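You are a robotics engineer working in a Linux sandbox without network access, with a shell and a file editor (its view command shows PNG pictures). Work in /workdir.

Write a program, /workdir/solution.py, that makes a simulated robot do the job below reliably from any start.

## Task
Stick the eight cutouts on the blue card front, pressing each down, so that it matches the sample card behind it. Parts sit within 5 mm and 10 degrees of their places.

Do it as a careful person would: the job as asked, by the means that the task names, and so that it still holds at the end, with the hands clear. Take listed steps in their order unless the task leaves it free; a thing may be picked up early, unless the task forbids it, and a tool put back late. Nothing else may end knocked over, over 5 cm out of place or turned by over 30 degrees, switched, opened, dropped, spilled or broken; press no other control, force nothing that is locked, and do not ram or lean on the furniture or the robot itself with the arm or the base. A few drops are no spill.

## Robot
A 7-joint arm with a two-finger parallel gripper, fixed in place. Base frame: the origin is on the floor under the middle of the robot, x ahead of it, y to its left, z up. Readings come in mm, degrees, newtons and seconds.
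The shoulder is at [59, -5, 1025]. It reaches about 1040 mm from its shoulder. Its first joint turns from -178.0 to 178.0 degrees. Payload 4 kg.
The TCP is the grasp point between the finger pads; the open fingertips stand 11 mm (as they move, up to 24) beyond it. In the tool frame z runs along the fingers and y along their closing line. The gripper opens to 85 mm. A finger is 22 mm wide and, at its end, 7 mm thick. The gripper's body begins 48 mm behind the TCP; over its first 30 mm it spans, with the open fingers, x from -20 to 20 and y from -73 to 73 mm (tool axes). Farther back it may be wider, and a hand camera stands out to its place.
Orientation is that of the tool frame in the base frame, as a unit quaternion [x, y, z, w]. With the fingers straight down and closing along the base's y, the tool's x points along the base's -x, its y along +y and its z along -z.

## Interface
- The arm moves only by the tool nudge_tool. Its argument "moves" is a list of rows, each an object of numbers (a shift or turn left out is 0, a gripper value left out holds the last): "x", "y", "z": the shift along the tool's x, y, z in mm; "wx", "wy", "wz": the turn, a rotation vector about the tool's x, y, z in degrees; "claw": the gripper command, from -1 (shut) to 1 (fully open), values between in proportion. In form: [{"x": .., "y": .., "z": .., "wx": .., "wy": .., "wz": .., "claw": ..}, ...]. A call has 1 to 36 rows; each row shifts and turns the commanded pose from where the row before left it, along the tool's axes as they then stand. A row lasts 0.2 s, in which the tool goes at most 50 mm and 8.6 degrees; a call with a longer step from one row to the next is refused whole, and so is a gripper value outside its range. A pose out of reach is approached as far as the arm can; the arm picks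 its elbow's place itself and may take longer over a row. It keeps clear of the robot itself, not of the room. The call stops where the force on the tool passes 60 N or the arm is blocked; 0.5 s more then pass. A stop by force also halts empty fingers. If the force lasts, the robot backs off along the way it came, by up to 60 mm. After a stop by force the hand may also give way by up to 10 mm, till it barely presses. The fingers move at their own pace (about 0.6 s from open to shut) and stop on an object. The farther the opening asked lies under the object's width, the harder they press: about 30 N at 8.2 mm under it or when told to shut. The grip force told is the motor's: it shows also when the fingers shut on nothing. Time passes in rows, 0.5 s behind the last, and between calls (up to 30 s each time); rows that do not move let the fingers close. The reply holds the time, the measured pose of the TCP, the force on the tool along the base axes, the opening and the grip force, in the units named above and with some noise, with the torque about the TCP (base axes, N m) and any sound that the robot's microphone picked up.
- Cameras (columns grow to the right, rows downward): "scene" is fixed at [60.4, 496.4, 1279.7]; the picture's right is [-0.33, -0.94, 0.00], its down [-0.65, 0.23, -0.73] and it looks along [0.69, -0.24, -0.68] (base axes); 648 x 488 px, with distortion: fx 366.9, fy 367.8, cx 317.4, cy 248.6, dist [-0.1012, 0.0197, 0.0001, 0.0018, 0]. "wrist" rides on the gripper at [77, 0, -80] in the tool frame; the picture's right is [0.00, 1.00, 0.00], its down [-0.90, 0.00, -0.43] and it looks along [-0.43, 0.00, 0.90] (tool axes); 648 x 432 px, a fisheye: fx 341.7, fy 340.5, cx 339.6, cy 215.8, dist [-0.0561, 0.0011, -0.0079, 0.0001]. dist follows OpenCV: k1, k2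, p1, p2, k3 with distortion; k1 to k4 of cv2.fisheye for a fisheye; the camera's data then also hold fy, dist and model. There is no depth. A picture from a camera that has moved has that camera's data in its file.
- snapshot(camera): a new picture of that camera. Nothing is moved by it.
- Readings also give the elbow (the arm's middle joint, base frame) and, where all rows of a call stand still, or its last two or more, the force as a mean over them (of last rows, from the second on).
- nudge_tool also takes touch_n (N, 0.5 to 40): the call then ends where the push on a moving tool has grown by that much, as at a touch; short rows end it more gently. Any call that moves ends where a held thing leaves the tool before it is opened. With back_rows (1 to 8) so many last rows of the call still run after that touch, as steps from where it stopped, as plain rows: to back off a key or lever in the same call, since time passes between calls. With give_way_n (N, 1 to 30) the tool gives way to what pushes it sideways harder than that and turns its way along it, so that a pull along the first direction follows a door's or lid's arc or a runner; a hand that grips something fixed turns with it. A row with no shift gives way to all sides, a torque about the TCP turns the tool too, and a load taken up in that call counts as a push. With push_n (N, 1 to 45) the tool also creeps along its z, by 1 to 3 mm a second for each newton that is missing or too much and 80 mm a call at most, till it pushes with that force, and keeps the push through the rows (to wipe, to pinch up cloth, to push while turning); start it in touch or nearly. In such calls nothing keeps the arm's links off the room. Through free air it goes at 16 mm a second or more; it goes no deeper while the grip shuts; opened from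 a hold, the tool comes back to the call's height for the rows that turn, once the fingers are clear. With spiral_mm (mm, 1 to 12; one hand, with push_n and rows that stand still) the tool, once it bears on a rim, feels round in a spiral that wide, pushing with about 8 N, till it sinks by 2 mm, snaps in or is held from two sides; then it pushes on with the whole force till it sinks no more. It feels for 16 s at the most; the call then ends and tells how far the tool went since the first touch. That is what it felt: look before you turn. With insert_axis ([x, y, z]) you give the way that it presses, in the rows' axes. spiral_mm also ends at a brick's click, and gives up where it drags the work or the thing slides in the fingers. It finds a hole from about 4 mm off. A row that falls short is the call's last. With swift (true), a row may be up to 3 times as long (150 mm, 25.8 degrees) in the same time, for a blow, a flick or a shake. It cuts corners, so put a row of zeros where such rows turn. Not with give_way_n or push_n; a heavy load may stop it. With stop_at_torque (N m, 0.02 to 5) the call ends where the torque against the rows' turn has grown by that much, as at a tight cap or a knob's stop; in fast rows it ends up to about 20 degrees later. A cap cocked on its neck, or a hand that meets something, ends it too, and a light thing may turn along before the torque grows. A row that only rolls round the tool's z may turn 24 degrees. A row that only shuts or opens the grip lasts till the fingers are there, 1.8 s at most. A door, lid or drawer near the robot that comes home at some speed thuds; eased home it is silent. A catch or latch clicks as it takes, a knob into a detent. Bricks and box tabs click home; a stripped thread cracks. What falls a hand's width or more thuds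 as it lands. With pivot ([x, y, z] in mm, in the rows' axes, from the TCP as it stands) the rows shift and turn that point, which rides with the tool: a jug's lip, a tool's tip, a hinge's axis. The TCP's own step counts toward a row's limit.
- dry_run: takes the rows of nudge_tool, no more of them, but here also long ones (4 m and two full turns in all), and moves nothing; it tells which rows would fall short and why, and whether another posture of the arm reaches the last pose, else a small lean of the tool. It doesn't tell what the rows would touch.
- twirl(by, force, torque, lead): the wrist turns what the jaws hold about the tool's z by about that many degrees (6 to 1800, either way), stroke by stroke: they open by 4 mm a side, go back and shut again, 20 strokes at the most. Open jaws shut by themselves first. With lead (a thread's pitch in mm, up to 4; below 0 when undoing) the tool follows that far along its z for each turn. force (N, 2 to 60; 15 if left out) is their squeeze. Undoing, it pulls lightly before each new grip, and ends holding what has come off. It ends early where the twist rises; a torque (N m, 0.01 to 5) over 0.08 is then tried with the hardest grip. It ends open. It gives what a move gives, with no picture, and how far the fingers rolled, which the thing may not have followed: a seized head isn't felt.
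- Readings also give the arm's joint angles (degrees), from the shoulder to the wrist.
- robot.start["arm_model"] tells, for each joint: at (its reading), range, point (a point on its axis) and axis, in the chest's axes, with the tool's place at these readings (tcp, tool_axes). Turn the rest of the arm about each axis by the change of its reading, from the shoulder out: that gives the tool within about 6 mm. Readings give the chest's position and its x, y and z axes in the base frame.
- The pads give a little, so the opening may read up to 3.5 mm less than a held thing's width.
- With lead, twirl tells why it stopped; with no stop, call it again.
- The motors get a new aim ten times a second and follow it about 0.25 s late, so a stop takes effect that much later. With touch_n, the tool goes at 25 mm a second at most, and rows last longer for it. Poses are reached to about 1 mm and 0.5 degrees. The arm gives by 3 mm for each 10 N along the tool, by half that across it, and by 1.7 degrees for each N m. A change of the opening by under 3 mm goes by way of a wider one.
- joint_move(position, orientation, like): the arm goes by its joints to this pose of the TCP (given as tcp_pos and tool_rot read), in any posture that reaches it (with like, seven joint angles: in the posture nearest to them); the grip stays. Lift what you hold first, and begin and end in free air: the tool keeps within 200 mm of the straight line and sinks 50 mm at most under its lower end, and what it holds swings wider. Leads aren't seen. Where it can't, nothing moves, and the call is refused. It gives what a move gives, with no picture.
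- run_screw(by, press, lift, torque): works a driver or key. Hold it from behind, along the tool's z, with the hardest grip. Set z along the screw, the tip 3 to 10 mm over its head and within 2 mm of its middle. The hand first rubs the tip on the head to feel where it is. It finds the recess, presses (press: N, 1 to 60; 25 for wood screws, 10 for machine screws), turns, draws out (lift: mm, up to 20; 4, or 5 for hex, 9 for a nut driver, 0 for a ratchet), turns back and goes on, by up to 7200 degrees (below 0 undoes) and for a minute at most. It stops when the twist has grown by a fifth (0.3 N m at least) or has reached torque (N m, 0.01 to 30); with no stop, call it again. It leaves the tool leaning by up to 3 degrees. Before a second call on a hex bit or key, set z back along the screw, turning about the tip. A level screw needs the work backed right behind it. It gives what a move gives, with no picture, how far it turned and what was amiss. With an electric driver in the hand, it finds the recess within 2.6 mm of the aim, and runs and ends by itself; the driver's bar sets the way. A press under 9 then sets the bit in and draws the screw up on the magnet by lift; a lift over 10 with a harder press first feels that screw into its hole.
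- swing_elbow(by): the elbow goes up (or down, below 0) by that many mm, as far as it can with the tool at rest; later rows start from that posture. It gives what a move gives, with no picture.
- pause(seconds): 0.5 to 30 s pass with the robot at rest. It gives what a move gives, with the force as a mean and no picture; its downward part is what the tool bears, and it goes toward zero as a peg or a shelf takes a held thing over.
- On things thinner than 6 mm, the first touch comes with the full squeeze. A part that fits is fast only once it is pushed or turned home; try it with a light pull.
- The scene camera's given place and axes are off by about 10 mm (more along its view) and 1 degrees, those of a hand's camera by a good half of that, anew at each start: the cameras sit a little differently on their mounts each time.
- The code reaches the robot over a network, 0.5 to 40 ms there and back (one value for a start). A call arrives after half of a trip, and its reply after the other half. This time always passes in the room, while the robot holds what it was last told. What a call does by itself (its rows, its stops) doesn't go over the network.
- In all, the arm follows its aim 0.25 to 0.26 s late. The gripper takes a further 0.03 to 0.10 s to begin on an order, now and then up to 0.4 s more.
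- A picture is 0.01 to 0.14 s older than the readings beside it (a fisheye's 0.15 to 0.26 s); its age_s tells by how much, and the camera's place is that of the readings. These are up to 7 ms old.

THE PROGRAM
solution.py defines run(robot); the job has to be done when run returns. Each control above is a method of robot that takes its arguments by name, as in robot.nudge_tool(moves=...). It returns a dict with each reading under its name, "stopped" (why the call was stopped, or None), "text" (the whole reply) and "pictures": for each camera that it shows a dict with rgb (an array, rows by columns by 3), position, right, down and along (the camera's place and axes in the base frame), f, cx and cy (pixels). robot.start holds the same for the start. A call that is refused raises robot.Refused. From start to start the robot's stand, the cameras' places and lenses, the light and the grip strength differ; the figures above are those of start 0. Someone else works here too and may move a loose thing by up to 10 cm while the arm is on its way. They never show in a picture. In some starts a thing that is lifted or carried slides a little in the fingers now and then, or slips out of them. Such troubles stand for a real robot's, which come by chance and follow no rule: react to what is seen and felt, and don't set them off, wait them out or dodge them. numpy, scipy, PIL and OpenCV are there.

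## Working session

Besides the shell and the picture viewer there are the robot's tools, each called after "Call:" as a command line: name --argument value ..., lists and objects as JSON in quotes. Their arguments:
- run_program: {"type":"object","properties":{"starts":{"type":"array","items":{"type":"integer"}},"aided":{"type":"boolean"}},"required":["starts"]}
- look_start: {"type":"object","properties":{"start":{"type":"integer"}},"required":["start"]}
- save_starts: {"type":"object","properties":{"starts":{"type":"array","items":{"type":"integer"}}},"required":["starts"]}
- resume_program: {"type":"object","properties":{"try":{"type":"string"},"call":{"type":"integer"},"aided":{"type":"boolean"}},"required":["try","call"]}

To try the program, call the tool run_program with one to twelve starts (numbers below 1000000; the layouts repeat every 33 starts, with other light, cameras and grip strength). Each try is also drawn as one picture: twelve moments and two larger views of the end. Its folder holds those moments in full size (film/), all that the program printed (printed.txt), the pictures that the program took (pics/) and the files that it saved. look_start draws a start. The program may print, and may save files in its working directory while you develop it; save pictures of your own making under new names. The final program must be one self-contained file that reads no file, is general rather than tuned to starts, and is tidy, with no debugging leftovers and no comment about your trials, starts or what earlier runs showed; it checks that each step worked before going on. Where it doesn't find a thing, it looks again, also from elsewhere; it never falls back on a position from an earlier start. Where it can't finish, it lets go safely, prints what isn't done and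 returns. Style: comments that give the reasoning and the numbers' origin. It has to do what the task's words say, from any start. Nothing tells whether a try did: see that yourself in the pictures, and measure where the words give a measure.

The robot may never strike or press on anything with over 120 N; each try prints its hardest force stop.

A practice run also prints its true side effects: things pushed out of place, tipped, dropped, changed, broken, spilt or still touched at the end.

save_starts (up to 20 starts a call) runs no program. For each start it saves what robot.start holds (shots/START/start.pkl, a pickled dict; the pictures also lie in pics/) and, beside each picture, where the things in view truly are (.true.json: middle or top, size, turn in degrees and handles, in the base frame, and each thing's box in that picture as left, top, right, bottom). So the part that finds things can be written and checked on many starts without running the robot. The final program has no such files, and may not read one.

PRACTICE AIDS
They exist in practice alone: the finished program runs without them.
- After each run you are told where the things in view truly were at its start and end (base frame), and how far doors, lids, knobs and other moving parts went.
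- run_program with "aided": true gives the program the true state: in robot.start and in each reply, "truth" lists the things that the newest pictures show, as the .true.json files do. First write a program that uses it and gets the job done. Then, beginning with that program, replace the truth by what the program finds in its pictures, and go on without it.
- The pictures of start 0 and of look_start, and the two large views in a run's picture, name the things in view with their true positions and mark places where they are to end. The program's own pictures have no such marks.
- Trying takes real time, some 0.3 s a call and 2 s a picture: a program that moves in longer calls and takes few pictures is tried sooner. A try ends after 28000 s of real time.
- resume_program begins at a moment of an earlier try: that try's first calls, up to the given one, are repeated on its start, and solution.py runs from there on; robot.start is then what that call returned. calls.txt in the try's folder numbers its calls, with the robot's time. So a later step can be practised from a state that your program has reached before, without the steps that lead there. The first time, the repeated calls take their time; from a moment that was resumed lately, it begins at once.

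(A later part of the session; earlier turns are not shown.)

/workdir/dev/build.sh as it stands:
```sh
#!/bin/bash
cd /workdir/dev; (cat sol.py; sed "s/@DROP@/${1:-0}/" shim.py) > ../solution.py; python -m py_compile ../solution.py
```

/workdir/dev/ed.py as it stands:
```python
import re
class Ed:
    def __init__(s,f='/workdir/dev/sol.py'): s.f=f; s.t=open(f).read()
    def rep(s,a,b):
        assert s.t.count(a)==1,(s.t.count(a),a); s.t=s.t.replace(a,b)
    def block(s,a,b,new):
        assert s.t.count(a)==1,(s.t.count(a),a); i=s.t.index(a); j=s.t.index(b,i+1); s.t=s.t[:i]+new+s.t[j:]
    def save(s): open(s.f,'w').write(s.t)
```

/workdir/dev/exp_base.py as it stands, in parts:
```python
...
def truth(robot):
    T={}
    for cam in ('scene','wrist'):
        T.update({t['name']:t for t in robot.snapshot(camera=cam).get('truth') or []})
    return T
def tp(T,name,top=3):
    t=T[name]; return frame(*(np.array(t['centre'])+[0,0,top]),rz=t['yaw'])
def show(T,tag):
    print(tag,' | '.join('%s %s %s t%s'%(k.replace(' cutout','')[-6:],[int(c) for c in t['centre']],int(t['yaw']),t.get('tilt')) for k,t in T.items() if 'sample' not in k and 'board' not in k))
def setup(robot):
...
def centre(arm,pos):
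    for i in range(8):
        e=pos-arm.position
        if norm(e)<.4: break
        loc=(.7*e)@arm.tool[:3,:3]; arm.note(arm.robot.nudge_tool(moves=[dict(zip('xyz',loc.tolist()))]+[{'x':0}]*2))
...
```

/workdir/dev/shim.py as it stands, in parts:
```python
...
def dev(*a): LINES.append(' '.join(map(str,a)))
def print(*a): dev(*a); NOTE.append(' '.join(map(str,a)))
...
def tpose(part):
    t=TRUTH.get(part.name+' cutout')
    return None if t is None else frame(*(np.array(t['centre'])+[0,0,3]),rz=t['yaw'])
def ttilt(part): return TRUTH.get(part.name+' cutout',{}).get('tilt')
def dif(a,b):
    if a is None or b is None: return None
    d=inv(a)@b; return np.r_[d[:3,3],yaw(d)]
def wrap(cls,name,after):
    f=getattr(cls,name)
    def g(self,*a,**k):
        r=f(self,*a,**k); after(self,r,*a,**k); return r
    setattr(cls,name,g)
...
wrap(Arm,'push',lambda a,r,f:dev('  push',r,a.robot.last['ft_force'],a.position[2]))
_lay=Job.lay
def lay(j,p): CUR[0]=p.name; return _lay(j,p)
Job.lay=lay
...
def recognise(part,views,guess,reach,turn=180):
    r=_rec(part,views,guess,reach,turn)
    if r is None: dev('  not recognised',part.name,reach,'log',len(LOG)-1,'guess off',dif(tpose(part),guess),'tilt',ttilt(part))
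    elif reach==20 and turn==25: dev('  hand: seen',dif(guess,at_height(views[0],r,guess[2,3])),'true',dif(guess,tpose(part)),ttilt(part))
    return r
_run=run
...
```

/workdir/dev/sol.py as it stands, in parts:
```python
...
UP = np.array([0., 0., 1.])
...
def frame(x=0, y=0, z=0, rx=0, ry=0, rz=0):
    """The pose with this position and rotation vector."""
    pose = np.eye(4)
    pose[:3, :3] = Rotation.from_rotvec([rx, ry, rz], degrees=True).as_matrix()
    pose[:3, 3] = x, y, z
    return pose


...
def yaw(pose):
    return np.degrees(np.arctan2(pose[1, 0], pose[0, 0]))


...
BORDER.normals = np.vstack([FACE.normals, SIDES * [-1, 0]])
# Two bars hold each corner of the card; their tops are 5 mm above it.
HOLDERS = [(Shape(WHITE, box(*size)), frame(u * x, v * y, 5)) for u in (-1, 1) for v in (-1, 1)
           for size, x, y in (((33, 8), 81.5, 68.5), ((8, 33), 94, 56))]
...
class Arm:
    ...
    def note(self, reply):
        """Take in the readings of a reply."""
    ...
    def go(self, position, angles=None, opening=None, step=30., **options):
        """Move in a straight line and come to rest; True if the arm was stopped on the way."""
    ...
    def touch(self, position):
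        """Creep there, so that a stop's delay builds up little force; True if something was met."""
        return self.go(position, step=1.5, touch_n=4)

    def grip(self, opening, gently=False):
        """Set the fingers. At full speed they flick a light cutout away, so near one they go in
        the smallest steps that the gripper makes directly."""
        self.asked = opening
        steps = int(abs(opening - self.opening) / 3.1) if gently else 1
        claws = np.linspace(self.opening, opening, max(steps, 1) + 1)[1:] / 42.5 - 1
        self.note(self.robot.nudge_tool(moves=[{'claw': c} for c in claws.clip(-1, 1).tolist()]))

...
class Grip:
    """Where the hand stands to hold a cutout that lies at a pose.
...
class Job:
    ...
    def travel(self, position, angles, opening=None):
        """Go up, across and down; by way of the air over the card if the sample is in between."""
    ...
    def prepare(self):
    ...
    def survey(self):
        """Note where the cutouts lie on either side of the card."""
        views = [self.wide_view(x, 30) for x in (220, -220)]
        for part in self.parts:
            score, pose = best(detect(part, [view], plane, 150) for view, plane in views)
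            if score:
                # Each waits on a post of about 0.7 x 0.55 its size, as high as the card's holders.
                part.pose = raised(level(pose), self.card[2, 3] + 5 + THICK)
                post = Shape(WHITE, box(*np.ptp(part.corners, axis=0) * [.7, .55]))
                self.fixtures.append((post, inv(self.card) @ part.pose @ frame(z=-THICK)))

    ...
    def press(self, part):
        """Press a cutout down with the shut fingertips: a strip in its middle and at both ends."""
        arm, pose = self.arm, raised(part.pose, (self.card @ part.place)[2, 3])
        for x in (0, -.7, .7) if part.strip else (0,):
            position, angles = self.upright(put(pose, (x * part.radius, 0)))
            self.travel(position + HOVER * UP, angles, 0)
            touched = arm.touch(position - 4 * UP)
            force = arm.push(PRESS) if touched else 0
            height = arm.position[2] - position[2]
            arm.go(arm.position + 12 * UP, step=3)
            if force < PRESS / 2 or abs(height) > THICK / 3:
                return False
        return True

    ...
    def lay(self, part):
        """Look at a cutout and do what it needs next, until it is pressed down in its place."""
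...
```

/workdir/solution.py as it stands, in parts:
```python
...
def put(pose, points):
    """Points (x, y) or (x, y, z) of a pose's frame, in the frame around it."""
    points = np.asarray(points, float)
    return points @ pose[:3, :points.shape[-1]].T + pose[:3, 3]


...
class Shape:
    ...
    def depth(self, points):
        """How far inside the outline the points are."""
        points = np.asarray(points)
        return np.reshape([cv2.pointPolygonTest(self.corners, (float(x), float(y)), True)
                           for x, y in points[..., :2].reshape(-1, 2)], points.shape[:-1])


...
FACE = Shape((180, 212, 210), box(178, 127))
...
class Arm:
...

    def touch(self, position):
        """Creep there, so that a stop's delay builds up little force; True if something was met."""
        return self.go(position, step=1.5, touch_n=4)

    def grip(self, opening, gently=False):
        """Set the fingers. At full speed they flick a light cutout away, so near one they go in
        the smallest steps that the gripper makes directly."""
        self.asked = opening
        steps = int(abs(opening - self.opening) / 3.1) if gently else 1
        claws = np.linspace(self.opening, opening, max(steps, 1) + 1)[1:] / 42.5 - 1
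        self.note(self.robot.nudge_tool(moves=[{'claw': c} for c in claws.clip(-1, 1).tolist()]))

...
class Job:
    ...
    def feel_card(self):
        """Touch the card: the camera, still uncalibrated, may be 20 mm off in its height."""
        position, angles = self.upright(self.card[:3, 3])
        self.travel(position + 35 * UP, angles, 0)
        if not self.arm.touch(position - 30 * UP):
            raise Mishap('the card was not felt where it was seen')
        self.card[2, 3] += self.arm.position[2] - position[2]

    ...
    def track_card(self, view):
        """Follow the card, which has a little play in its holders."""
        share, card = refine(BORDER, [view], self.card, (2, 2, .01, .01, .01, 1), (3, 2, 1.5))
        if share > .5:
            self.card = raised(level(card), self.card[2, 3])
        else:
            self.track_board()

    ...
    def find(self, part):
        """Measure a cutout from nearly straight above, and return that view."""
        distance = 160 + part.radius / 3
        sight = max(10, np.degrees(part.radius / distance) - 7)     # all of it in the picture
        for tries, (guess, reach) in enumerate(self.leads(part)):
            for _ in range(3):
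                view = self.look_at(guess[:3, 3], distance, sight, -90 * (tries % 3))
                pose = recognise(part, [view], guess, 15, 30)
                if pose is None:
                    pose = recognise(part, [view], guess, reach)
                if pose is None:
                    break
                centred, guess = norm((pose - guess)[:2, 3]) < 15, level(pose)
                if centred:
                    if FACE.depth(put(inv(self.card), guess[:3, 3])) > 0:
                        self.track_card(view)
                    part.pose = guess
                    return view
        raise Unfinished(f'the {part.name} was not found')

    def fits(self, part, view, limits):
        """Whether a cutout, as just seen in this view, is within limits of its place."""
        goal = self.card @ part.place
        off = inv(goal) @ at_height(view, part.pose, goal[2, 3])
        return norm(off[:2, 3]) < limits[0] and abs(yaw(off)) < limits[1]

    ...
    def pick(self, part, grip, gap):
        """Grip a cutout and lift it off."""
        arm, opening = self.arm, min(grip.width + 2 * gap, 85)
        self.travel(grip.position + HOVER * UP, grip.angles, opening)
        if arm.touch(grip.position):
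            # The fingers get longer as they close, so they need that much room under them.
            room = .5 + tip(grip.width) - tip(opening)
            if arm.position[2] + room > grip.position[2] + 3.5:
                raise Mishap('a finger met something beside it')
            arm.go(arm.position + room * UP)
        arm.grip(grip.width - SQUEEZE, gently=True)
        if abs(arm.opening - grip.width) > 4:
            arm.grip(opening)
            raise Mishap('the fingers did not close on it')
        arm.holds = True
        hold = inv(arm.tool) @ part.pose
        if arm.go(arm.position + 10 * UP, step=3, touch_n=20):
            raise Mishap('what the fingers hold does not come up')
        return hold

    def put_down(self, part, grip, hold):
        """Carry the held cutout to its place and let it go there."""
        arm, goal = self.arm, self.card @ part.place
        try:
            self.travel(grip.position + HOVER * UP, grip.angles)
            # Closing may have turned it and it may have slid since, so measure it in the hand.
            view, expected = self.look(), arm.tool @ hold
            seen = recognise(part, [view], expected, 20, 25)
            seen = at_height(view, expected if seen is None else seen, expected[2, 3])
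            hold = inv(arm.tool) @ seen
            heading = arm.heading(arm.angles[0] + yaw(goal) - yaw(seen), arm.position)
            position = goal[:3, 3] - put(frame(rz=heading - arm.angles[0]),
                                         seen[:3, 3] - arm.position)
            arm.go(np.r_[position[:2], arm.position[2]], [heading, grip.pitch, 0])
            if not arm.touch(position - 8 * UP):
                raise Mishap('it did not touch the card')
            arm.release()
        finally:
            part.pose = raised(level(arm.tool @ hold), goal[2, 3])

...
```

Call:
resume_program --try "023_start57" --call 117 --aided true

```text
start 57: the program ran to its end; ended at 844 s after 460 calls; force stops 0; side effects: none; picture: runs/034_start57/film.png
truly, at the start (base frame, mm): sand bank cutout middle [361.0, 410.0, 759.0], turned -45.0 degrees; wave cutout middle [665.0, 106.0, 759.0], turned -45.0 degrees; turtle body cutout middle [703.0, 181.0, 759.0], turned -45.0 degrees; seaweed cutout middle [767.0, 116.0, 759.0], turned -45.0 degrees; fish cutout middle [445.0, 432.0, 759.0], turned -45.0 degrees; turtle shell cutout middle [382.0, 495.0, 759.0], turned -45.0 degrees; greeting cutout middle [463.0, 513.0, 759.0], turned -45.0 degrees; seashell cutout middle [774.0, 215.0, 759.0], turned -45.0 degrees
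truly, at the end (base frame, mm): sand bank cutout middle [514.0, 258.0, 754.0], turned -45.0 degrees; wave cutout middle [575.0, 323.0, 754.0], turned -45.0 degrees; turtle body cutout middle [545.0, 292.0, 754.0], turned -38.0 degrees; seaweed cutout middle [767.0, 117.0, 759.0], turned -45.0 degrees; fish cutout middle [445.0, 432.0, 759.0], turned -45.0 degrees; turtle shell cutout middle [382.0, 495.0, 759.0], turned -45.0 degrees; greeting cutout middle [463.0, 513.0, 759.0], turned -45.0 degrees; seashell cutout middle [774.0, 216.0, 759.0], turned -45.0 degrees; blue card front middle [545.0, 290.0, 750.0], turned -45.0 degrees; card project board middle [580.0, 326.0, 748.0], turned -45.0 degrees; sample card middle [654.0, 399.0, 807.0], turned -45.0 degrees
as laid CARD UP 5.0 part z 759.0 side [-0.1 -0.2 -0.1 -0.1] fz [-0.1 -0.1 -0.4 -0.6 -0.4 -0.1]
   after twist card up 0.0
press 12 [-3.5 -2.5 11.3] CARD UP 5.0 part z 759.0 side [ 0.2 -0.2 -0.  -0. ] fz [ 0.2 -0.4 -0.3 -0.4 -0.2 -0.4]
   after twist card up 0.0
press 0 [-0.  -0.   0.2] CARD UP 0.0 part z 760.0 side [ 0.1 -0.3 -0.  -0. ] fz [-0.1  0.2  0.2 -0.1 -0.3 -0.1]
press 6 [-2.4  0.1  6. ] CARD UP 4.0 part z 758.0 side [ 0.  -0.1  0.1  0.2] fz [ 0.5 -0.4 -0.4 -0.4 -0.3 -0.2]
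   after twist card up 0.0
press 25 [-6.6 -4.4 21.9] CARD UP 0.0 part z 758.0 side [-0.  -0.1 -1.6  0.4] fz [ 0.3 -0.1  0.   0.  -0.1  0. ]
press 12 [-2.3 -1.6 11.3] CARD UP 6.0 part z 760.0 side [0.  0.1 0.1 0.1] fz [ 0.1 -0.1 -0.7 -0.4 -0.4 -0.4]
   after twist card up 0.0
press 40 [-9.  -6.5 32.2] CARD UP 5.0 part z 759.0 side [ 0.3 -0.2 -0.6 -0.3] fz [-0.1 -0.1 -0.1 -0.5 -0.4 -0.4]
   after twist card up 0.0
none CARD UP 6.0 part z 760.0 side [-0.  -0.1  0.2  0.2] fz [-0.6 -0.5 -0.4 -0.3 -0.6 -0.5]
   after twist card up 0.0
```

```bash
cd /workdir/dev; cat >> exp_base.py <<'EOF'
def tilt2(job,name,way,gap=3.):
    arm=job.arm; robot=job.robot
    T=truth(robot); p=job.P[name]; p.pose=tp(T,name+' cutout')
    g=Grip(arm,p,p.pose,way,0); pos=g.position+1.2*UP
    job.travel(pos+22*UP,g.angles,g.width+2*gap); centre(arm,pos+12*UP)
    for h in (8,6,4,2,0):
        centre(arm,pos+h*UP); f=robot.nudge_tool(moves=[{'x':0}]*3)['mean force']
        if f[2]>1.5: print(name,'blocked at',h); arm.go(pos+25*UP); return False
    F=[]
    for w in np.arange(g.width+2*gap-3.05,g.width-5.5,-3.05):
        r=arm.note(robot.nudge_tool(moves=[{'claw':w/42.5-1}]+[{'x':0}]*4)); F.append((np.array(r['mean force'])@g.jaw[:3,:3])[1])
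    Z=[]
    for i in range(8):
        r=arm.note(robot.nudge_tool(moves=[{'z':-1}]+[{'x':0}]*6)); Z.append(r['mean force'][2])
    T=truth(robot); up=T['blue card front']['centre'][2]-750
    print(name,'CARD UP',up,'part z',T[name+' cutout']['centre'][2],'side',np.array(F),'fz',np.array(Z))
    if up<2:
        centre(arm,pos+1.5*UP); arm.grip(g.width+2*gap,gently=True); arm.go(pos+25*UP); return False
    arm.go(arm.position+10*UP,step=1); arm.go(arm.position+130*UP,step=4); show(truth(robot),'lifted')
    roll=75 if abs((arm.angles[0]-yaw(job.card)+180)%360-180)<45 else 0
    for k in range(6): arm.go(arm.position,arm.angles+([0,0,12] if roll else [0,-12,0]))
    robot.pause(seconds=3); show(truth(robot),'tilted'); return True
EOF
cat > exp2.py <<'EOF'
def run(robot):
    job,T=setup(robot)
    tilt2(job,'turtle body',(0,0,-102),1.6) or tilt2(job,'wave',(42,0,0)) or tilt2(job,'sand bank',(22,0,0)) or tilt2(job,'turtle shell',(0,0,0))
EOF
cat sol.py exp_base.py exp2.py > ../solution.py
```

```text
(no output)
```

Call:
resume_program --try "023_start57" --call 248 --aided true

```text
start 57: the program ran to its end; ended at 776 s after 242 calls; force stops 0; side effects: none; picture: runs/035_start57/film.png
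truly, at the start (base frame, mm): sand bank cutout middle [361.0, 410.0, 759.0], turned -45.0 degrees; wave cutout middle [665.0, 106.0, 759.0], turned -45.0 degrees; turtle body cutout middle [703.0, 181.0, 759.0], turned -45.0 degrees; seaweed cutout middle [767.0, 116.0, 759.0], turned -45.0 degrees; fish cutout middle [445.0, 432.0, 759.0], turned -45.0 degrees; turtle shell cutout middle [382.0, 495.0, 759.0], turned -45.0 degrees; greeting cutout middle [463.0, 513.0, 759.0], turned -45.0 degrees; seashell cutout middle [774.0, 215.0, 759.0], turned -45.0 degrees
truly, at the end (base frame, mm): sand bank cutout middle [515.0, 259.0, 754.0], turned -45.0 degrees; wave cutout middle [576.0, 321.0, 754.0], turned -44.0 degrees; turtle body cutout middle [544.0, 292.0, 754.0], turned -32.0 degrees; seaweed cutout middle [497.0, 338.0, 754.0], turned -44.0 degrees; fish cutout middle [589.0, 250.0, 754.0], turned -45.0 degrees; turtle shell cutout middle [541.0, 297.0, 760.0], turned -32.0 degrees; greeting cutout middle [489.0, 281.0, 760.0], turned -45.0 degrees; seashell cutout middle [550.0, 221.0, 760.0], turned -44.0 degrees; blue card front middle [545.0, 291.0, 750.0], turned -45.0 degrees; card project board middle [580.0, 325.0, 748.0], turned -45.0 degrees; sample card middle [654.0, 399.0, 807.0], turned -45.0 degrees
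turtle body CARD UP 0.0 part z 762.0 side [-0.   0.1] fz [-0.6 -0.6 -0.1  0.1  0.2 -0.1 -0.3 -0.2]
wave CARD UP 0.0 part z 763.0 side [-0.1 -0.2  0.2] fz [ 0.1 -0.2  0.  -0.1 -0.   0.1 -0.1 -0. ]
sand bank blocked at 2
turtle shell CARD UP 0.0 part z 768.0 side [-0.1 -0.1 -0.2] fz [0.1 0.  0.1 0.  0.2 0.  0.2 0. ]
```

```bash
cd /workdir/dev; python - <<'EOF'
import sys; sys.path.insert(0,'/workdir/dev')
from ed import Ed
e=Ed()
e.rep("their tops are 5 mm above it.","their tops are 1 mm above it.")
e.rep("frame(u * x, v * y, 5))","frame(u * x, v * y, 1))")
e.rep("# Each waits on a post of about 0.7 x 0.55 its size, as high as the card's holders.","# Each waits on a post of about 0.7 x 0.55 its size, 5 mm higher than the card.")
e.rep("touched = arm.touch(position - 4 * UP)","touched = arm.touch(position - 8 * UP)")
e.save()
t=open('exp_base.py').read()
t=t.replace("arm.go(arm.position+10*UP,step=1); arm.go(arm.position+130*UP,step=4); show(truth(robot),'lifted')","arm.go(arm.position+10*UP,step=1); arm.go(arm.position+70*UP,step=2)")
t=t.replace("for k in range(6): arm.go(arm.position,arm.angles+([0,0,12] if roll else [0,-12,0]))","for k in range(20): arm.go(arm.position+2*UP,arm.angles+[0,3.5,0])")
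t=t.replace("robot.pause(seconds=3); show(truth(robot),'tilted'); return True\n","""robot.pause(seconds=3); T2=truth(robot); c=T2['blue card front']
    print('card',c['centre'][2],'tilt',c['tilt'],{k[:-7]:(t['tilt'],round(norm(np.subtract(t['centre'],c['centre']))-norm(np.subtract(T[k]['centre'],T['blue card front']['centre'])))) for k,t in T2.items() if k in T and k[:-7] in job.P}); return True
""")
open('exp_base.py','w').write(t)
EOF
cat > exp2.py <<'EOF'
import zlib
def run(robot):
    job=Job(robot); job.prepare()
    k=zlib.crc32(robot.start['pictures']['wrist']['rgb'].tobytes())%2
    names=[('turtle body','seaweed','fish','turtle shell'),('turtle body','sand bank','greeting','seashell')][k]
    job.P={p.name:p for p in job.parts if p.name in names}
    for p in job.P.values(): job.lay(p)
    tilt2(job,'turtle body',(0,0,-102 if k==0 else -90),1.6 if k==0 else 4)
EOF
cat sol.py exp_base.py exp2.py > ../solution.py
```

```text
(no output)
```

Call:
run_program --starts '[57,58,56,4]' --aided true

```text
start 57: the program ran to its end; ended at 937 s after 487 calls; force stops 0; side effects: tc card tipped; tc body is still touched; picture: runs/036_start57/film.png
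truly, at the start (base frame, mm): sand bank cutout middle [361.0, 410.0, 759.0], turned -45.0 degrees; wave cutout middle [665.0, 106.0, 759.0], turned -45.0 degrees; turtle body cutout middle [703.0, 181.0, 759.0], turned -45.0 degrees; seaweed cutout middle [767.0, 116.0, 759.0], turned -45.0 degrees; fish cutout middle [445.0, 432.0, 759.0], turned -45.0 degrees; turtle shell cutout middle [382.0, 495.0, 759.0], turned -45.0 degrees; greeting cutout middle [463.0, 513.0, 759.0], turned -45.0 degrees; seashell cutout middle [774.0, 215.0, 759.0], turned -45.0 degrees
truly, at the end (base frame, mm): sand bank cutout middle [537.0, 297.0, 849.0], turned -37.0 degrees; wave cutout middle [665.0, 106.0, 759.0], turned -45.0 degrees; turtle body cutout middle [550.0, 307.0, 892.0], turned -32.0 degrees; seaweed cutout middle [767.0, 117.0, 759.0], turned -45.0 degrees; fish cutout middle [445.0, 432.0, 759.0], turned -45.0 degrees; turtle shell cutout middle [382.0, 495.0, 759.0], turned -45.0 degrees; greeting cutout middle [507.0, 312.0, 858.0], turned -36.0 degrees; seashell cutout middle [574.0, 262.0, 838.0], turned -37.0 degrees; blue card front middle [555.0, 307.0, 888.0], turned -36.0 degrees; card project board middle [580.0, 325.0, 748.0], turned -45.0 degrees; sample card middle [654.0, 399.0, 807.0], turned -45.0 degrees
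Trying the greeting again: the fingers did not close on it.
Trying the greeting again: the fingers did not close on it.
Trying the greeting again: the fingers did not close on it.
Trying the greeting again: the fingers did not close on it.
Trying the greeting again: the fingers did not close on it.
Trying the greeting again: two views of it disagree.
turtle body CARD UP 7.0 part z 761.0 side [ 0.1 -0.1  0.1  0.2] fz [-0.2 -0.4 -0.5 -0.2 -0.3 -0.6 -0.3 -0.1]
card 888.0 tilt 70 {'sand bank': (70, 0), 'turtle body': (70, 0), 'greeting': (70, 0), 'seashell': (70, 0)}

start 58: the program ran to its end; ended at 448 s after 236 calls; force stops 0; side effects: tc card tipped; tc body is still touched; picture: runs/036_start58/film.png
truly, at the start (base frame, mm): sand bank cutout middle [361.0, 339.0, 759.0], turned -45.0 degrees; wave cutout middle [665.0, 35.0, 759.0], turned -45.0 degrees; turtle body cutout middle [703.0, 110.0, 759.0], turned -45.0 degrees; seaweed cutout middle [767.0, 46.0, 759.0], turned -45.0 degrees; fish cutout middle [445.0, 361.0, 759.0], turned -45.0 degrees; turtle shell cutout middle [382.0, 424.0, 759.0], turned -45.0 degrees; greeting cutout middle [463.0, 442.0, 759.0], turned -45.0 degrees; seashell cutout middle [774.0, 145.0, 759.0], turned -45.0 degrees; blue card front middle [544.0, 219.0, 750.0], turned -45.0 degrees; card project board middle [580.0, 255.0, 748.0], turned -45.0 degrees
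truly, at the end (base frame, mm): sand bank cutout middle [539.0, 228.0, 847.0], turned -37.0 degrees; wave cutout middle [665.0, 35.0, 759.0], turned -45.0 degrees; turtle body cutout middle [552.0, 238.0, 892.0], turned -33.0 degrees; seaweed cutout middle [767.0, 46.0, 759.0], turned -45.0 degrees; fish cutout middle [445.0, 361.0, 759.0], turned -45.0 degrees; turtle shell cutout middle [382.0, 424.0, 759.0], turned -45.0 degrees; greeting cutout middle [509.0, 242.0, 853.0], turned -37.0 degrees; seashell cutout middle [576.0, 192.0, 838.0], turned -37.0 degrees; blue card front middle [556.0, 238.0, 886.0], turned -37.0 degrees; card project board middle [580.0, 255.0, 748.0], turned -45.0 degrees; sample card middle [654.0, 328.0, 807.0], turned -45.0 degrees
turtle body CARD UP 8.0 part z 762.0 side [-0.1 -0.2  0.1  0.3] fz [ 0.  -0.4 -0.3 -0.3 -0.2 -0.5 -0.3 -0.2]
card 886.0 tilt 71 {'sand bank': (71, 0), 'turtle body': (71, -1), 'greeting': (71, 0), 'seashell': (71, 0)}

start 56: the program ran to its end; ended at 371 s after 222 calls; force stops 0; side effects: tc card tipped; tc body is still touched; picture: runs/036_start56/film.png
truly, at the start (base frame, mm): sand bank cutout middle [396.0, 375.0, 759.0], turned -45.0 degrees; wave cutout middle [700.0, 71.0, 759.0], turned -45.0 degrees; turtle body cutout middle [739.0, 145.0, 759.0], turned -45.0 degrees; seaweed cutout middle [802.0, 81.0, 759.0], turned -45.0 degrees; fish cutout middle [480.0, 396.0, 759.0], turned -45.0 degrees; turtle shell cutout middle [417.0, 460.0, 759.0], turned -45.0 degrees; greeting cutout middle [499.0, 477.0, 759.0], turned -45.0 degrees; seashell cutout middle [809.0, 180.0, 759.0], turned -45.0 degrees; blue card front middle [580.0, 255.0, 750.0], turned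 -45.0 degrees; card project board middle [615.0, 290.0, 748.0], turned -45.0 degrees; sample card middle [689.0, 364.0, 807.0], turned -45.0 degrees
truly, at the end (base frame, mm): sand bank cutout middle [396.0, 375.0, 759.0], turned -45.0 degrees; wave cutout middle [700.0, 71.0, 759.0], turned -45.0 degrees; turtle body cutout middle [586.0, 270.0, 891.0], turned -41.0 degrees; seaweed cutout middle [541.0, 314.0, 890.0], turned -45.0 degrees; fish cutout middle [633.0, 225.0, 892.0], turned -45.0 degrees; turtle shell cutout middle [581.0, 269.0, 895.0], turned -41.0 degrees; greeting cutout middle [499.0, 477.0, 759.0], turned -45.0 degrees; seashell cutout middle [810.0, 180.0, 759.0], turned -45.0 degrees; blue card front middle [593.0, 269.0, 889.0], turned -45.0 degrees; card project board middle [615.0, 290.0, 748.0], turned -45.0 degrees; sample card middle [689.0, 364.0, 807.0], turned -45.0 degrees
turtle body CARD UP 8.0 part z 762.0 side [-0.  -0.2] fz [ 0.6 -0.3 -0.3 -0.2 -0.5 -0.4 -0.4 -0.5]
card 889.0 tilt 70 {'turtle body': (70, 0), 'seaweed': (70, 0), 'fish': (70, 1), 'turtle shell': (70, 0)}

start 4: the program ran to its end; ended at 360 s after 214 calls; force stops 0; side effects: tc card tipped; tc body is still touched; picture: runs/036_start4/film.png
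truly, at the start (base frame, mm): sand bank cutout middle [431.0, 339.0, 759.0], turned -45.0 degrees; wave cutout middle [735.0, 35.0, 759.0], turned -45.0 degrees; turtle body cutout middle [774.0, 110.0, 759.0], turned -45.0 degrees; seaweed cutout middle [838.0, 46.0, 759.0], turned -45.0 degrees; fish cutout middle [516.0, 361.0, 759.0], turned -45.0 degrees; turtle shell cutout middle [453.0, 424.0, 759.0], turned -45.0 degrees; greeting cutout middle [534.0, 442.0, 759.0], turned -45.0 degrees; seashell cutout middle [845.0, 145.0, 759.0], turned -45.0 degrees
truly, at the end (base frame, mm): sand bank cutout middle [431.0, 339.0, 759.0], turned -45.0 degrees; wave cutout middle [735.0, 35.0, 759.0], turned -45.0 degrees; turtle body cutout middle [624.0, 233.0, 892.0], turned -41.0 degrees; seaweed cutout middle [578.0, 278.0, 890.0], turned -45.0 degrees; fish cutout middle [670.0, 188.0, 895.0], turned -45.0 degrees; turtle shell cutout middle [618.0, 232.0, 894.0], turned -41.0 degrees; greeting cutout middle [534.0, 442.0, 759.0], turned -45.0 degrees; seashell cutout middle [845.0, 145.0, 759.0], turned -45.0 degrees; blue card front middle [629.0, 232.0, 889.0], turned -45.0 degrees; card project board middle [651.0, 255.0, 748.0], turned -45.0 degrees; sample card middle [725.0, 328.0, 807.0], turned -45.0 degrees
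turtle body CARD UP 8.0 part z 762.0 side [0. 0.] fz [-0.2 -0.2 -0.4 -0.2 -0.5 -0.4 -0.6 -0.6]
card 889.0 tilt 70 {'turtle body': (70, -1), 'seaweed': (70, 0), 'fish': (70, 1), 'turtle shell': (70, -1)}
```

```bash
cd /workdir/runs/036_start57; ls; ls pics | wc -l; ls pics | head -150 | tr '\n' ' '; grep -n snapshot calls.txt | awk '{print $1}' | cut -d: -f1 | tr '\n' ' '
```

```text
calls.txt
film
film.png
pics
printed.txt
solution.py
180
000_scene.json 000_scene.png 000_wrist.json 000_wrist.png 001_scene.json 001_scene.png 005_wrist.json 005_wrist.png 013_wrist.json 013_wrist.png 015_wrist.json 015_wrist.png 018_wrist.json 018_wrist.png 020_wrist.json 020_wrist.png 023_wrist.json 023_wrist.png 025_wrist.json 025_wrist.png 027_wrist.json 027_wrist.png 030_wrist.json 030_wrist.png 033_wrist.json 033_wrist.png 035_wrist.json 035_wrist.png 038_wrist.json 038_wrist.png 040_wrist.json 040_wrist.png 050_wrist.json 050_wrist.png 057_wrist.json 057_wrist.png 079_wrist.json 079_wrist.png 082_wrist.json 082_wrist.png 084_wrist.json 084_wrist.png 095_wrist.json 095_wrist.png 102_wrist.json 102_wrist.png 104_wrist.json 104_wrist.png 115_wrist.json 115_wrist.png 122_wrist.json 122_wrist.png 124_wrist.json 124_wrist.png 134_wrist.json 134_wrist.png 141_wrist.json 141_wrist.png 143_wrist.json 143_wrist.png 153_wrist.json 153_wrist.png 160_wrist.json 160_wrist.png 168_wrist.json 168_wrist.png 170_wrist.json 170_wrist.png 180_wrist.json 180_wrist.png 187_wrist.json 187_wrist.png 195_wrist.json 195_wrist.png 197_wrist.json 197_wrist.png 199_wrist.json 199_wrist.png 207_wrist.json 207_wrist.png 214_wrist.json 214_wrist.png 216_wrist.json 216_wrist.png 224_wrist.json 224_wrist.png 231_wrist.json 231_wrist.png 233_wrist.json 233_wrist.png 241_wrist.json 241_wrist.png 247_wrist.json 247_wrist.png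 255_wrist.json 255_wrist.png 257_wrist.json 257_wrist.png 265_wrist.json 265_wrist.png 271_wrist.json 271_wrist.png 279_wrist.json 279_wrist.png 281_wrist.json 281_wrist.png 289_wrist.json 289_wrist.png 291_wrist.json 291_wrist.png 298_wrist.json 298_wrist.png 305_wrist.json 305_wrist.png 312_wrist.json 312_wrist.png 314_wrist.json 314_wrist.png 323_wrist.json 323_wrist.png 329_wrist.json 329_wrist.png 331_wrist.json 331_wrist.png 339_wrist.json 339_wrist.png 341_wrist.json 341_wrist.png 349_wrist.json 349_wrist.png 355_wrist.json 355_wrist.png 362_wrist.json 362_wrist.png 364_wrist.json 364_wrist.png 372_wrist.json 372_wrist.png 374_wrist.json 374_wrist.png 382_wrist.json 382_wrist.png 384_wrist.json 384_wrist.png 391_wrist.json 391_wrist.png 393_wrist.json 393_wrist.png 395_wrist.json 395_wrist.png 1 4 10 12 14 16 18 20 22 24 26 28 30 32 40 46 63 65 67 76 82 84 93 99 101 110 116 118 127 133 140 142 151 157 164 166 168 175 181 183 190 196 198 205 211 218 220 227 233 240 242 249 251 258 264 271 273 281 287 289 296 298 305 311 318 320 327 329 336 338 345 347 349 351 358 364 371 373 375 382 388 395 396 397 460 461 486 487 
```

View /workdir/runs/036_start57/film.png

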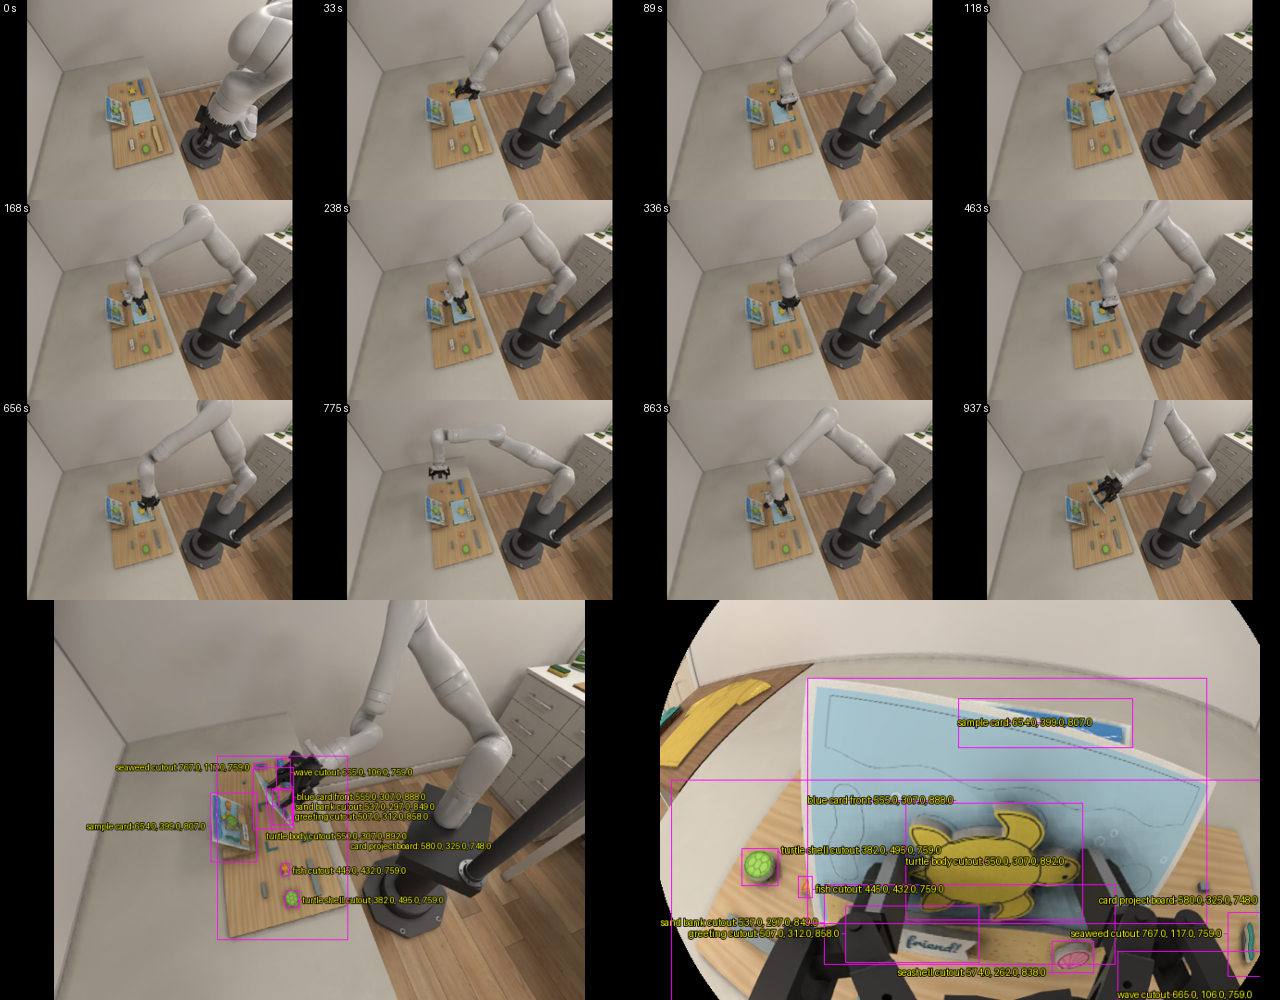

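```bash
cd /workdir/runs/036_start57; python - <<'EOF'
import cv2,numpy as np
ids=[95,102,115,122,134,141,153,160,180,187,207,214,224,231,241,247,255,265,271,279]
ims=[]
for i in ids:
    im=cv2.imread(f'pics/{i:03d}_wrist.png')[:400,90:590]; im=cv2.resize(im,(325,260),interpolation=cv2.INTER_AREA); cv2.putText(im,str(i),(5,20),0,.7,(0,0,255),2); ims.append(im)
cv2.imwrite('/workdir/dev/v.png',np.vstack([np.hstack(ims[i:i+5]) for i in range(0,20,5)]))
EOF
```

```text
(no output)
```

View /workdir/dev/v.png

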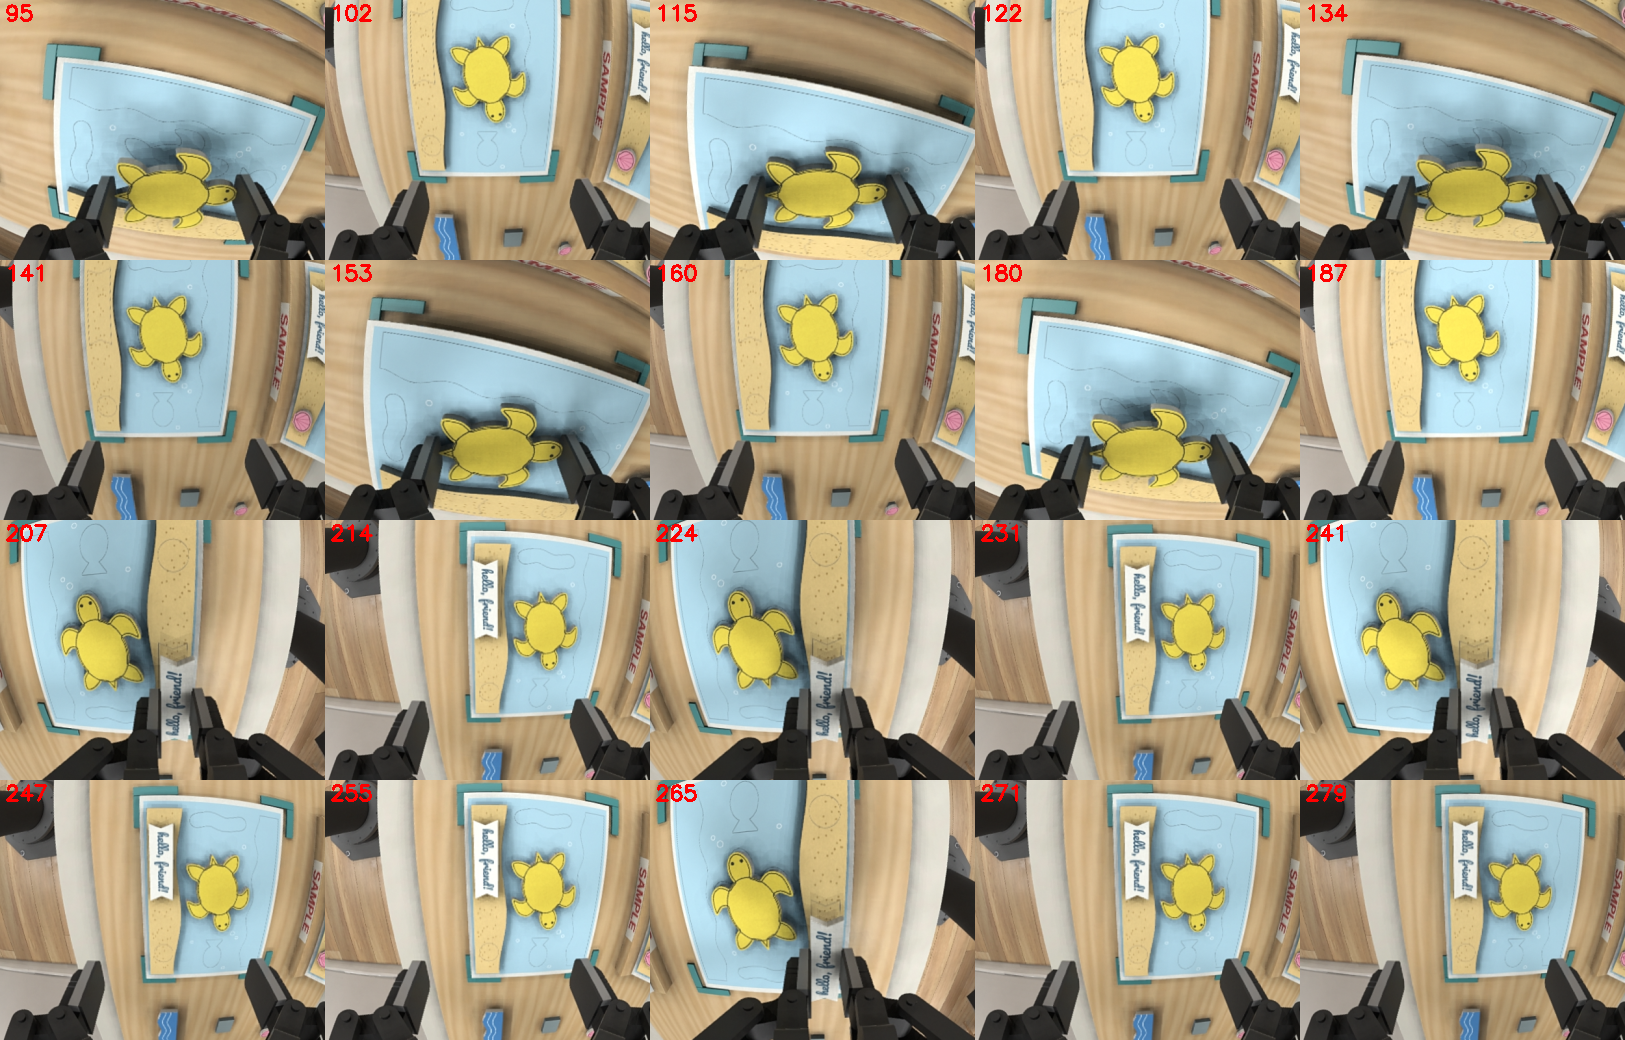

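```bash
cd /workdir/dev; cat chk2.py; python chk2.py 020; python chk2.py 023; grep -h "fits" ../runs/023_start54/dev.txt | head -24 | cut -c1-110; grep -c push ../runs/02[03]_*/dev.txt
```

```text
# first-placement errors, per part, in the part's goal frame
import sys,re,glob,numpy as np
from collections import defaultdict
np.set_printoptions(precision=2,suppress=True,linewidth=200)
D=defaultdict(list);H=defaultdict(list)
f=lambda s:[float(x) for x in s.strip('[] ').split()]
for d in sorted(glob.glob('/workdir/runs/'+sys.argv[1]+'_*')):
    t=open(d+'/dev.txt').read().split('\n'); seen=set(); hand=None
    for l in t:
        m=re.match(r'  hand: seen (\[.*\]) true (\[.*\]) (\d+)',l)
        if m: hand=f(m[1])+f(m[2])+[float(m[3])]
        m=re.match(r'  fits (.*) (True|False) seen (\[.*\]) true (\[.*\]) card',l)
        if m and m[1] not in seen:
            seen.add(m[1]); s,tr=f(m[3]),f(m[4])
            if np.hypot(s[0],s[1])<6 and hand: D[m[1]].append(s[:2]+s[3:]+tr[:2]+[(tr[3]+90)%180-90]); H[m[1]].append(hand)
for k,v in D.items():
    v=np.array(v); h=np.array(H[k]); h[:,7]=(h[:,7]+90)%180-90
    print('%-12s'%k,'seen/true mean',v.mean(0),'sd',v.std(0),'| hand seen',h[:,[0,1,3]].mean(0),'true',h[:,4:].mean(0))
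sand bank    seen/true mean [-0.49  0.7  -0.18 -0.36  0.66 -0.19] sd [0.31 0.64 0.22 0.64 0.74 0.41] | hand seen [ 0.37  0.67 -0.4 ] true [ 0.31  0.54  0.97 -0.53  3.33]
wave         seen/true mean [-0.46  0.43  0.09 -0.5   0.43  0.12] sd [0.77 0.47 0.28 0.81 0.52 0.34] | hand seen [0.54 0.73 0.23] true [ 0.02  0.61 -0.1   0.13  1.56]
turtle body  seen/true mean [-0.04  0.69  0.12 -0.01  0.45  0.15] sd [1.   1.17 0.23 1.29 1.34 0.26] | hand seen [ 0.34 -1.   -0.27] true [ 0.1  -0.05  1.17 -0.01  1.5 ]
seaweed      seen/true mean [-0.14  0.58 -0.27 -0.19  0.4  -0.11] sd [1.18 0.88 0.57 1.53 0.9  0.45] | hand seen [ 1.26  0.19 -0.59] true [ 0.63  0.39  0.46 -0.76  2.67]
fish         seen/true mean [-0.39  0.21 -0.07 -0.44  0.12 -0.01] sd [0.85 0.96 0.29 0.82 0.97 0.38] | hand seen [0.25 0.68 0.51] true [-0.15  0.73  0.72  0.74  5.5 ]
turtle shell seen/true mean [-0.91  0.32  0.03 -0.86  0.18 -0.25] sd [1.05 0.91 1.05 1.2  0.94 0.99] | hand seen [ 0.5   0.27 -0.34] true [-0.15  0.21  1.02 -0.5   3.5 ]
greeting     seen/true mean [-0.6  -0.21 -0.06 -0.75 -0.18  0.19] sd [1.   1.05 0.22 1.05 1.29 0.09] | hand seen [ 0.23  0.61 -0.14] true [ 0.09  0.34  0.87 -0.02  1.8 ]
seashell     seen/true mean [-0.68 -0.04  0.47 -0.72 -0.23 -0.19] sd [1.33 1.72 1.25 1.49 1.61 2.67] | hand seen [ 0.63 -0.34 -0.6 ] true [ 0.81 -0.26  0.73 -1.05  4.2 ]
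sand bank    seen/true mean [ 0.28  0.62 -0.08  0.33  0.45  0.07] sd [0.63 0.71 0.16 0.91 0.83 0.12] | hand seen [-0.08  0.33 -0.52] true [ 0.38  0.05 -0.1  -0.52  0.5 ]
wave         seen/true mean [ 0.02 -0.85  0.05 -0.3  -1.08 -0.08] sd [0.45 1.16 0.24 0.58 1.06 0.36] | hand seen [-0.38  1.32 -0.83] true [-0.32  0.88 -0.63 -0.95  1.5 ]
turtle body  seen/true mean [ 0.08 -0.82  0.12  0.27 -0.92  0.08] sd [0.7  0.92 0.24 0.79 0.86 0.37] | hand seen [ 0.38  0.67 -1.03] true [-0.08  0.55  0.12 -0.8   0.33]
seaweed      seen/true mean [-0.3  -0.1  -0.72 -0.33 -0.27 -0.57] sd [0.75 1.18 0.86 0.94 1.28 0.95] | hand seen [ 1.42  1.55 -4.78] true [ 1.05  1.4  -0.53 -5.85  4.33]
fish         seen/true mean [-0.12 -0.13  0.13 -0.12 -0.07  0.37] sd [0.61 0.93 0.3  0.69 1.3  0.36] | hand seen [-0.25  0.72  0.43] true [-0.28  0.55  0.23  0.35  0.17]
turtle shell seen/true mean [ 0.57 -0.05  0.07  0.78 -0.15 -0.1 ] sd [0.87 0.73 0.56 1.1  0.87 0.86] | hand seen [-0.02  0.82 -0.27] true [-0.02  0.6   0.15 -0.4   1.17]
greeting     seen/true mean [-0.83  0.15 -0.23 -0.8   0.28 -0.08] sd [0.96 0.74 0.12 1.03 0.88 0.37] | hand seen [0.37 0.1  0.  ] true [ 0.2  -0.12 -0.08 -0.02  0.83]
seashell     seen/true mean [-0.35  0.15  0.07 -0.33  0.03 -0.2 ] sd [0.81 1.18 0.64 0.96 1.3  1.97] | hand seen [ 0.13 -0.25 -0.1 ] true [ 0.12 -0.32  0.3  -0.18  1.17]
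  fits sand bank True seen [0.8 1.7 0.  0.2] true [1.2 1.5 0.  0. ] card [615.3 218.9] -45.0
  fits sand bank True seen [0.7 1.6 0.  0.2] true [1.  1.4 0.  0. ] card [615.6 218.9] -45.0
  fits wave False seen [-0.1 -2.5  0.   0.3] true [-0.7 -2.2  0.   0.7] card [615.6 218.5] -45.0
  fits wave True seen [ 1.2 -0.1  0.   0.4] true [0.8 0.4 0.  0.7] card [615.9 218.7] -45.0
  fits wave True seen [0.  0.  0.  0.3] true [ 0.2 -0.4  0.  -0.4] card [615.8 218.8] -44.9
  fits wave True seen [ 1.3 -0.1  0.  -0. ] true [ 1.9 -0.2  0.  -0.4] card [615.5 218.9] -44.9
  fits wave True seen [ 1.3 -0.   0.  -0. ] true [ 0.9  0.3  0.  -0.3] card [615.8 218.8] -45.0
  fits turtle body True seen [-0.8 -0.4  0.   0. ] true [-0.6 -0.4  0.  -0.2] card [614.6 219.3] -44.9
  fits turtle body True seen [-0.7 -0.4  0.   0.1] true [-0.7 -0.7  0.  -0.2] card [614.8 219.5] -44.9
  fits seaweed True seen [-1.5  0.6  0.  -2. ] true [-1.5  0.5  0.  -1.9] card [615.  219.3] -45.0
  fits seaweed True seen [-1.6  0.7  0.  -2. ] true [-1.8  0.1  0.  -1.9] card [615.5 219.4] -45.0
  fits fish True seen [0.4 1.2 0.  0.5] true [0.1 2.  0.  0.7] card [614.8 218.8] -44.9
  fits fish True seen [ 0.5  0.3  0.  -0.2] true [ 0.4 -0.   0.  -0.4] card [615.  219.4] -44.9
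  fits fish True seen [ 0.6  0.4  0.  -0.1] true [ 0.5  0.1  0.  -0.4] card [615.8 219.3] -44.9
  fits turtle shell True seen [ 1.5  0.1  0.  -0.4] true [1.8 0.3 0.  0.7] card [615.1 219.7] -44.8
  fits turtle shell True seen [ 1.8  0.1  0.  -0.3] true [1.4 0.3 0.  0.7] card [615.5 219.6] -44.9
  fits greeting True seen [ 0.3 -0.1  0.  -0.1] true [  -0.4    0.5    0.  -179.8] card [616.2 220. ] -45.0
  fits greeting True seen [ 0.4 -0.2  0.  -0.1] true [   0.1    0.     0.  -179.8] card [616.1 219.4] -45.0
  fits seashell True seen [-1.3  0.8  0.  -0. ] true [-1.4  0.5  0.   1. ] card [616.1 219.5] -44.9
  fits seashell True seen [-1.3  0.9  0.  -0. ] true [-1.7  0.7  0.   0.9] card [616.  219.1] -44.8
  fits sand bank True seen [0.9 1.8 0.  0.1] true [ 0.4  2.   0.  -0.1] card [616.5 219.1] -44.9
  fits wave True seen [ 1.3  0.1  0.  -0.2] true [ 1.4  0.3  0.  -0.4] card [616.5 219.1] -44.9
  fits turtle body True seen [-1.1 -0.3  0.   0. ] true [-1.5 -0.8  0.  -0.3] card [616.5 219.1] -44.9
  fits seaweed True seen [-1.3  0.8  0.  -1.9] true [-1.4  1.   0.  -2. ] card [616.5 219.1] -44.9
../runs/020_start40/dev.txt:12
../runs/020_start41/dev.txt:12
../runs/020_start42/dev.txt:12
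../runs/020_start43/dev.txt:12
../runs/020_start44/dev.txt:14
../runs/020_start45/dev.txt:12
../runs/020_start46/dev.txt:12
../runs/020_start47/dev.txt:12
../runs/020_start48/dev.txt:14
../runs/020_start49/dev.txt:12
../runs/023_start54/dev.txt:14
../runs/023_start55/dev.txt:14
../runs/023_start56/dev.txt:12
../runs/023_start57/dev.txt:12
../runs/023_start58/dev.txt:12
../runs/023_start59/dev.txt:13
```

```bash
cd /workdir/dev; python - <<'EOF'
import sys; sys.path.insert(0,'/workdir/dev')
from ed import Ed
e=Ed()
e.block("    def touch(self, position):","    def grip(self",'''    def touch(self, position, beyond=0):
        """Creep down to a position and so far beyond it; True if something was met.

        At this pace a stop's delay builds up little force. The play in the joints shifts the hand
        by up to 3 mm as it begins to sink, so it takes aim again on the way."""
        return any(self.go(position + rise * UP, step=1.5, touch_n=4) for rise in (10, 5, -beyond))

''')
e.rep("if not self.arm.touch(position - 30 * UP):","if not self.arm.touch(position, beyond=30):")
e.rep("if not arm.touch(position - 8 * UP):","if not arm.touch(position, beyond=8):")
e.rep("touched = arm.touch(position - 8 * UP)","touched = arm.touch(position, beyond=8)")
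e.rep('''        hold = inv(arm.tool) @ part.pose
''','''        hold = inv(arm.tool) @ part.pose
        if self.on_card(part):
            # Even setting it down sticks it on, so the card would come up too. The holders keep
            # the card from turning, and a twist that moves the rim by 3 mm breaks the bond.
            arm.go(arm.position, arm.angles + [min(np.degrees(3 / part.radius), 8), 0, 0])
''')
e.rep('''                    if FACE.depth(put(inv(self.card), guess[:3, 3])) > 0:
                        self.track_card(view)
                    part.pose = guess
''','''                    part.pose = guess
                    if self.on_card(part):
                        self.track_card(view)
''')
e.rep('''    def fits(self, part, view, limits):''','''    def on_card(self, part):
        return FACE.depth(put(inv(self.card), part.pose[:3, 3])) > 0

    def fits(self, part, view, limits):''')
e.save()
t=open('shim.py').read()
t=t.replace("_lay=Job.lay\n","""def _touch(a,r,pos,beyond=0):
    dev('  touch',beyond,r,a.position-pos, 'F',a.robot.last['ft_force'])
wrap(Arm,'touch',_touch)
_lay=Job.lay
""")
t=t.replace("dif(guess,tpose(part)),ttilt(part))\n    return r","dif(guess,tpose(part)),ttilt(part),'cardz',TRUTH.get('blue card front',{}).get('foot_top_z'))\n    return r")
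open('shim.py','w').write(t)
EOF
cat > relay.py <<'EOF'

# ======== force every cutout to be laid again RELAY times
_f=Job.fits; NRE=Counter()
def fits(j,p,v,lim):
    r=_f(j,p,v,lim)
    if r and NRE[p.name]<1: NRE[p.name]+=1; return False
    return r
Job.fits=fits
EOF
./build.sh 0; cat relay.py >> ../solution.py
```

```text
(no output)
```

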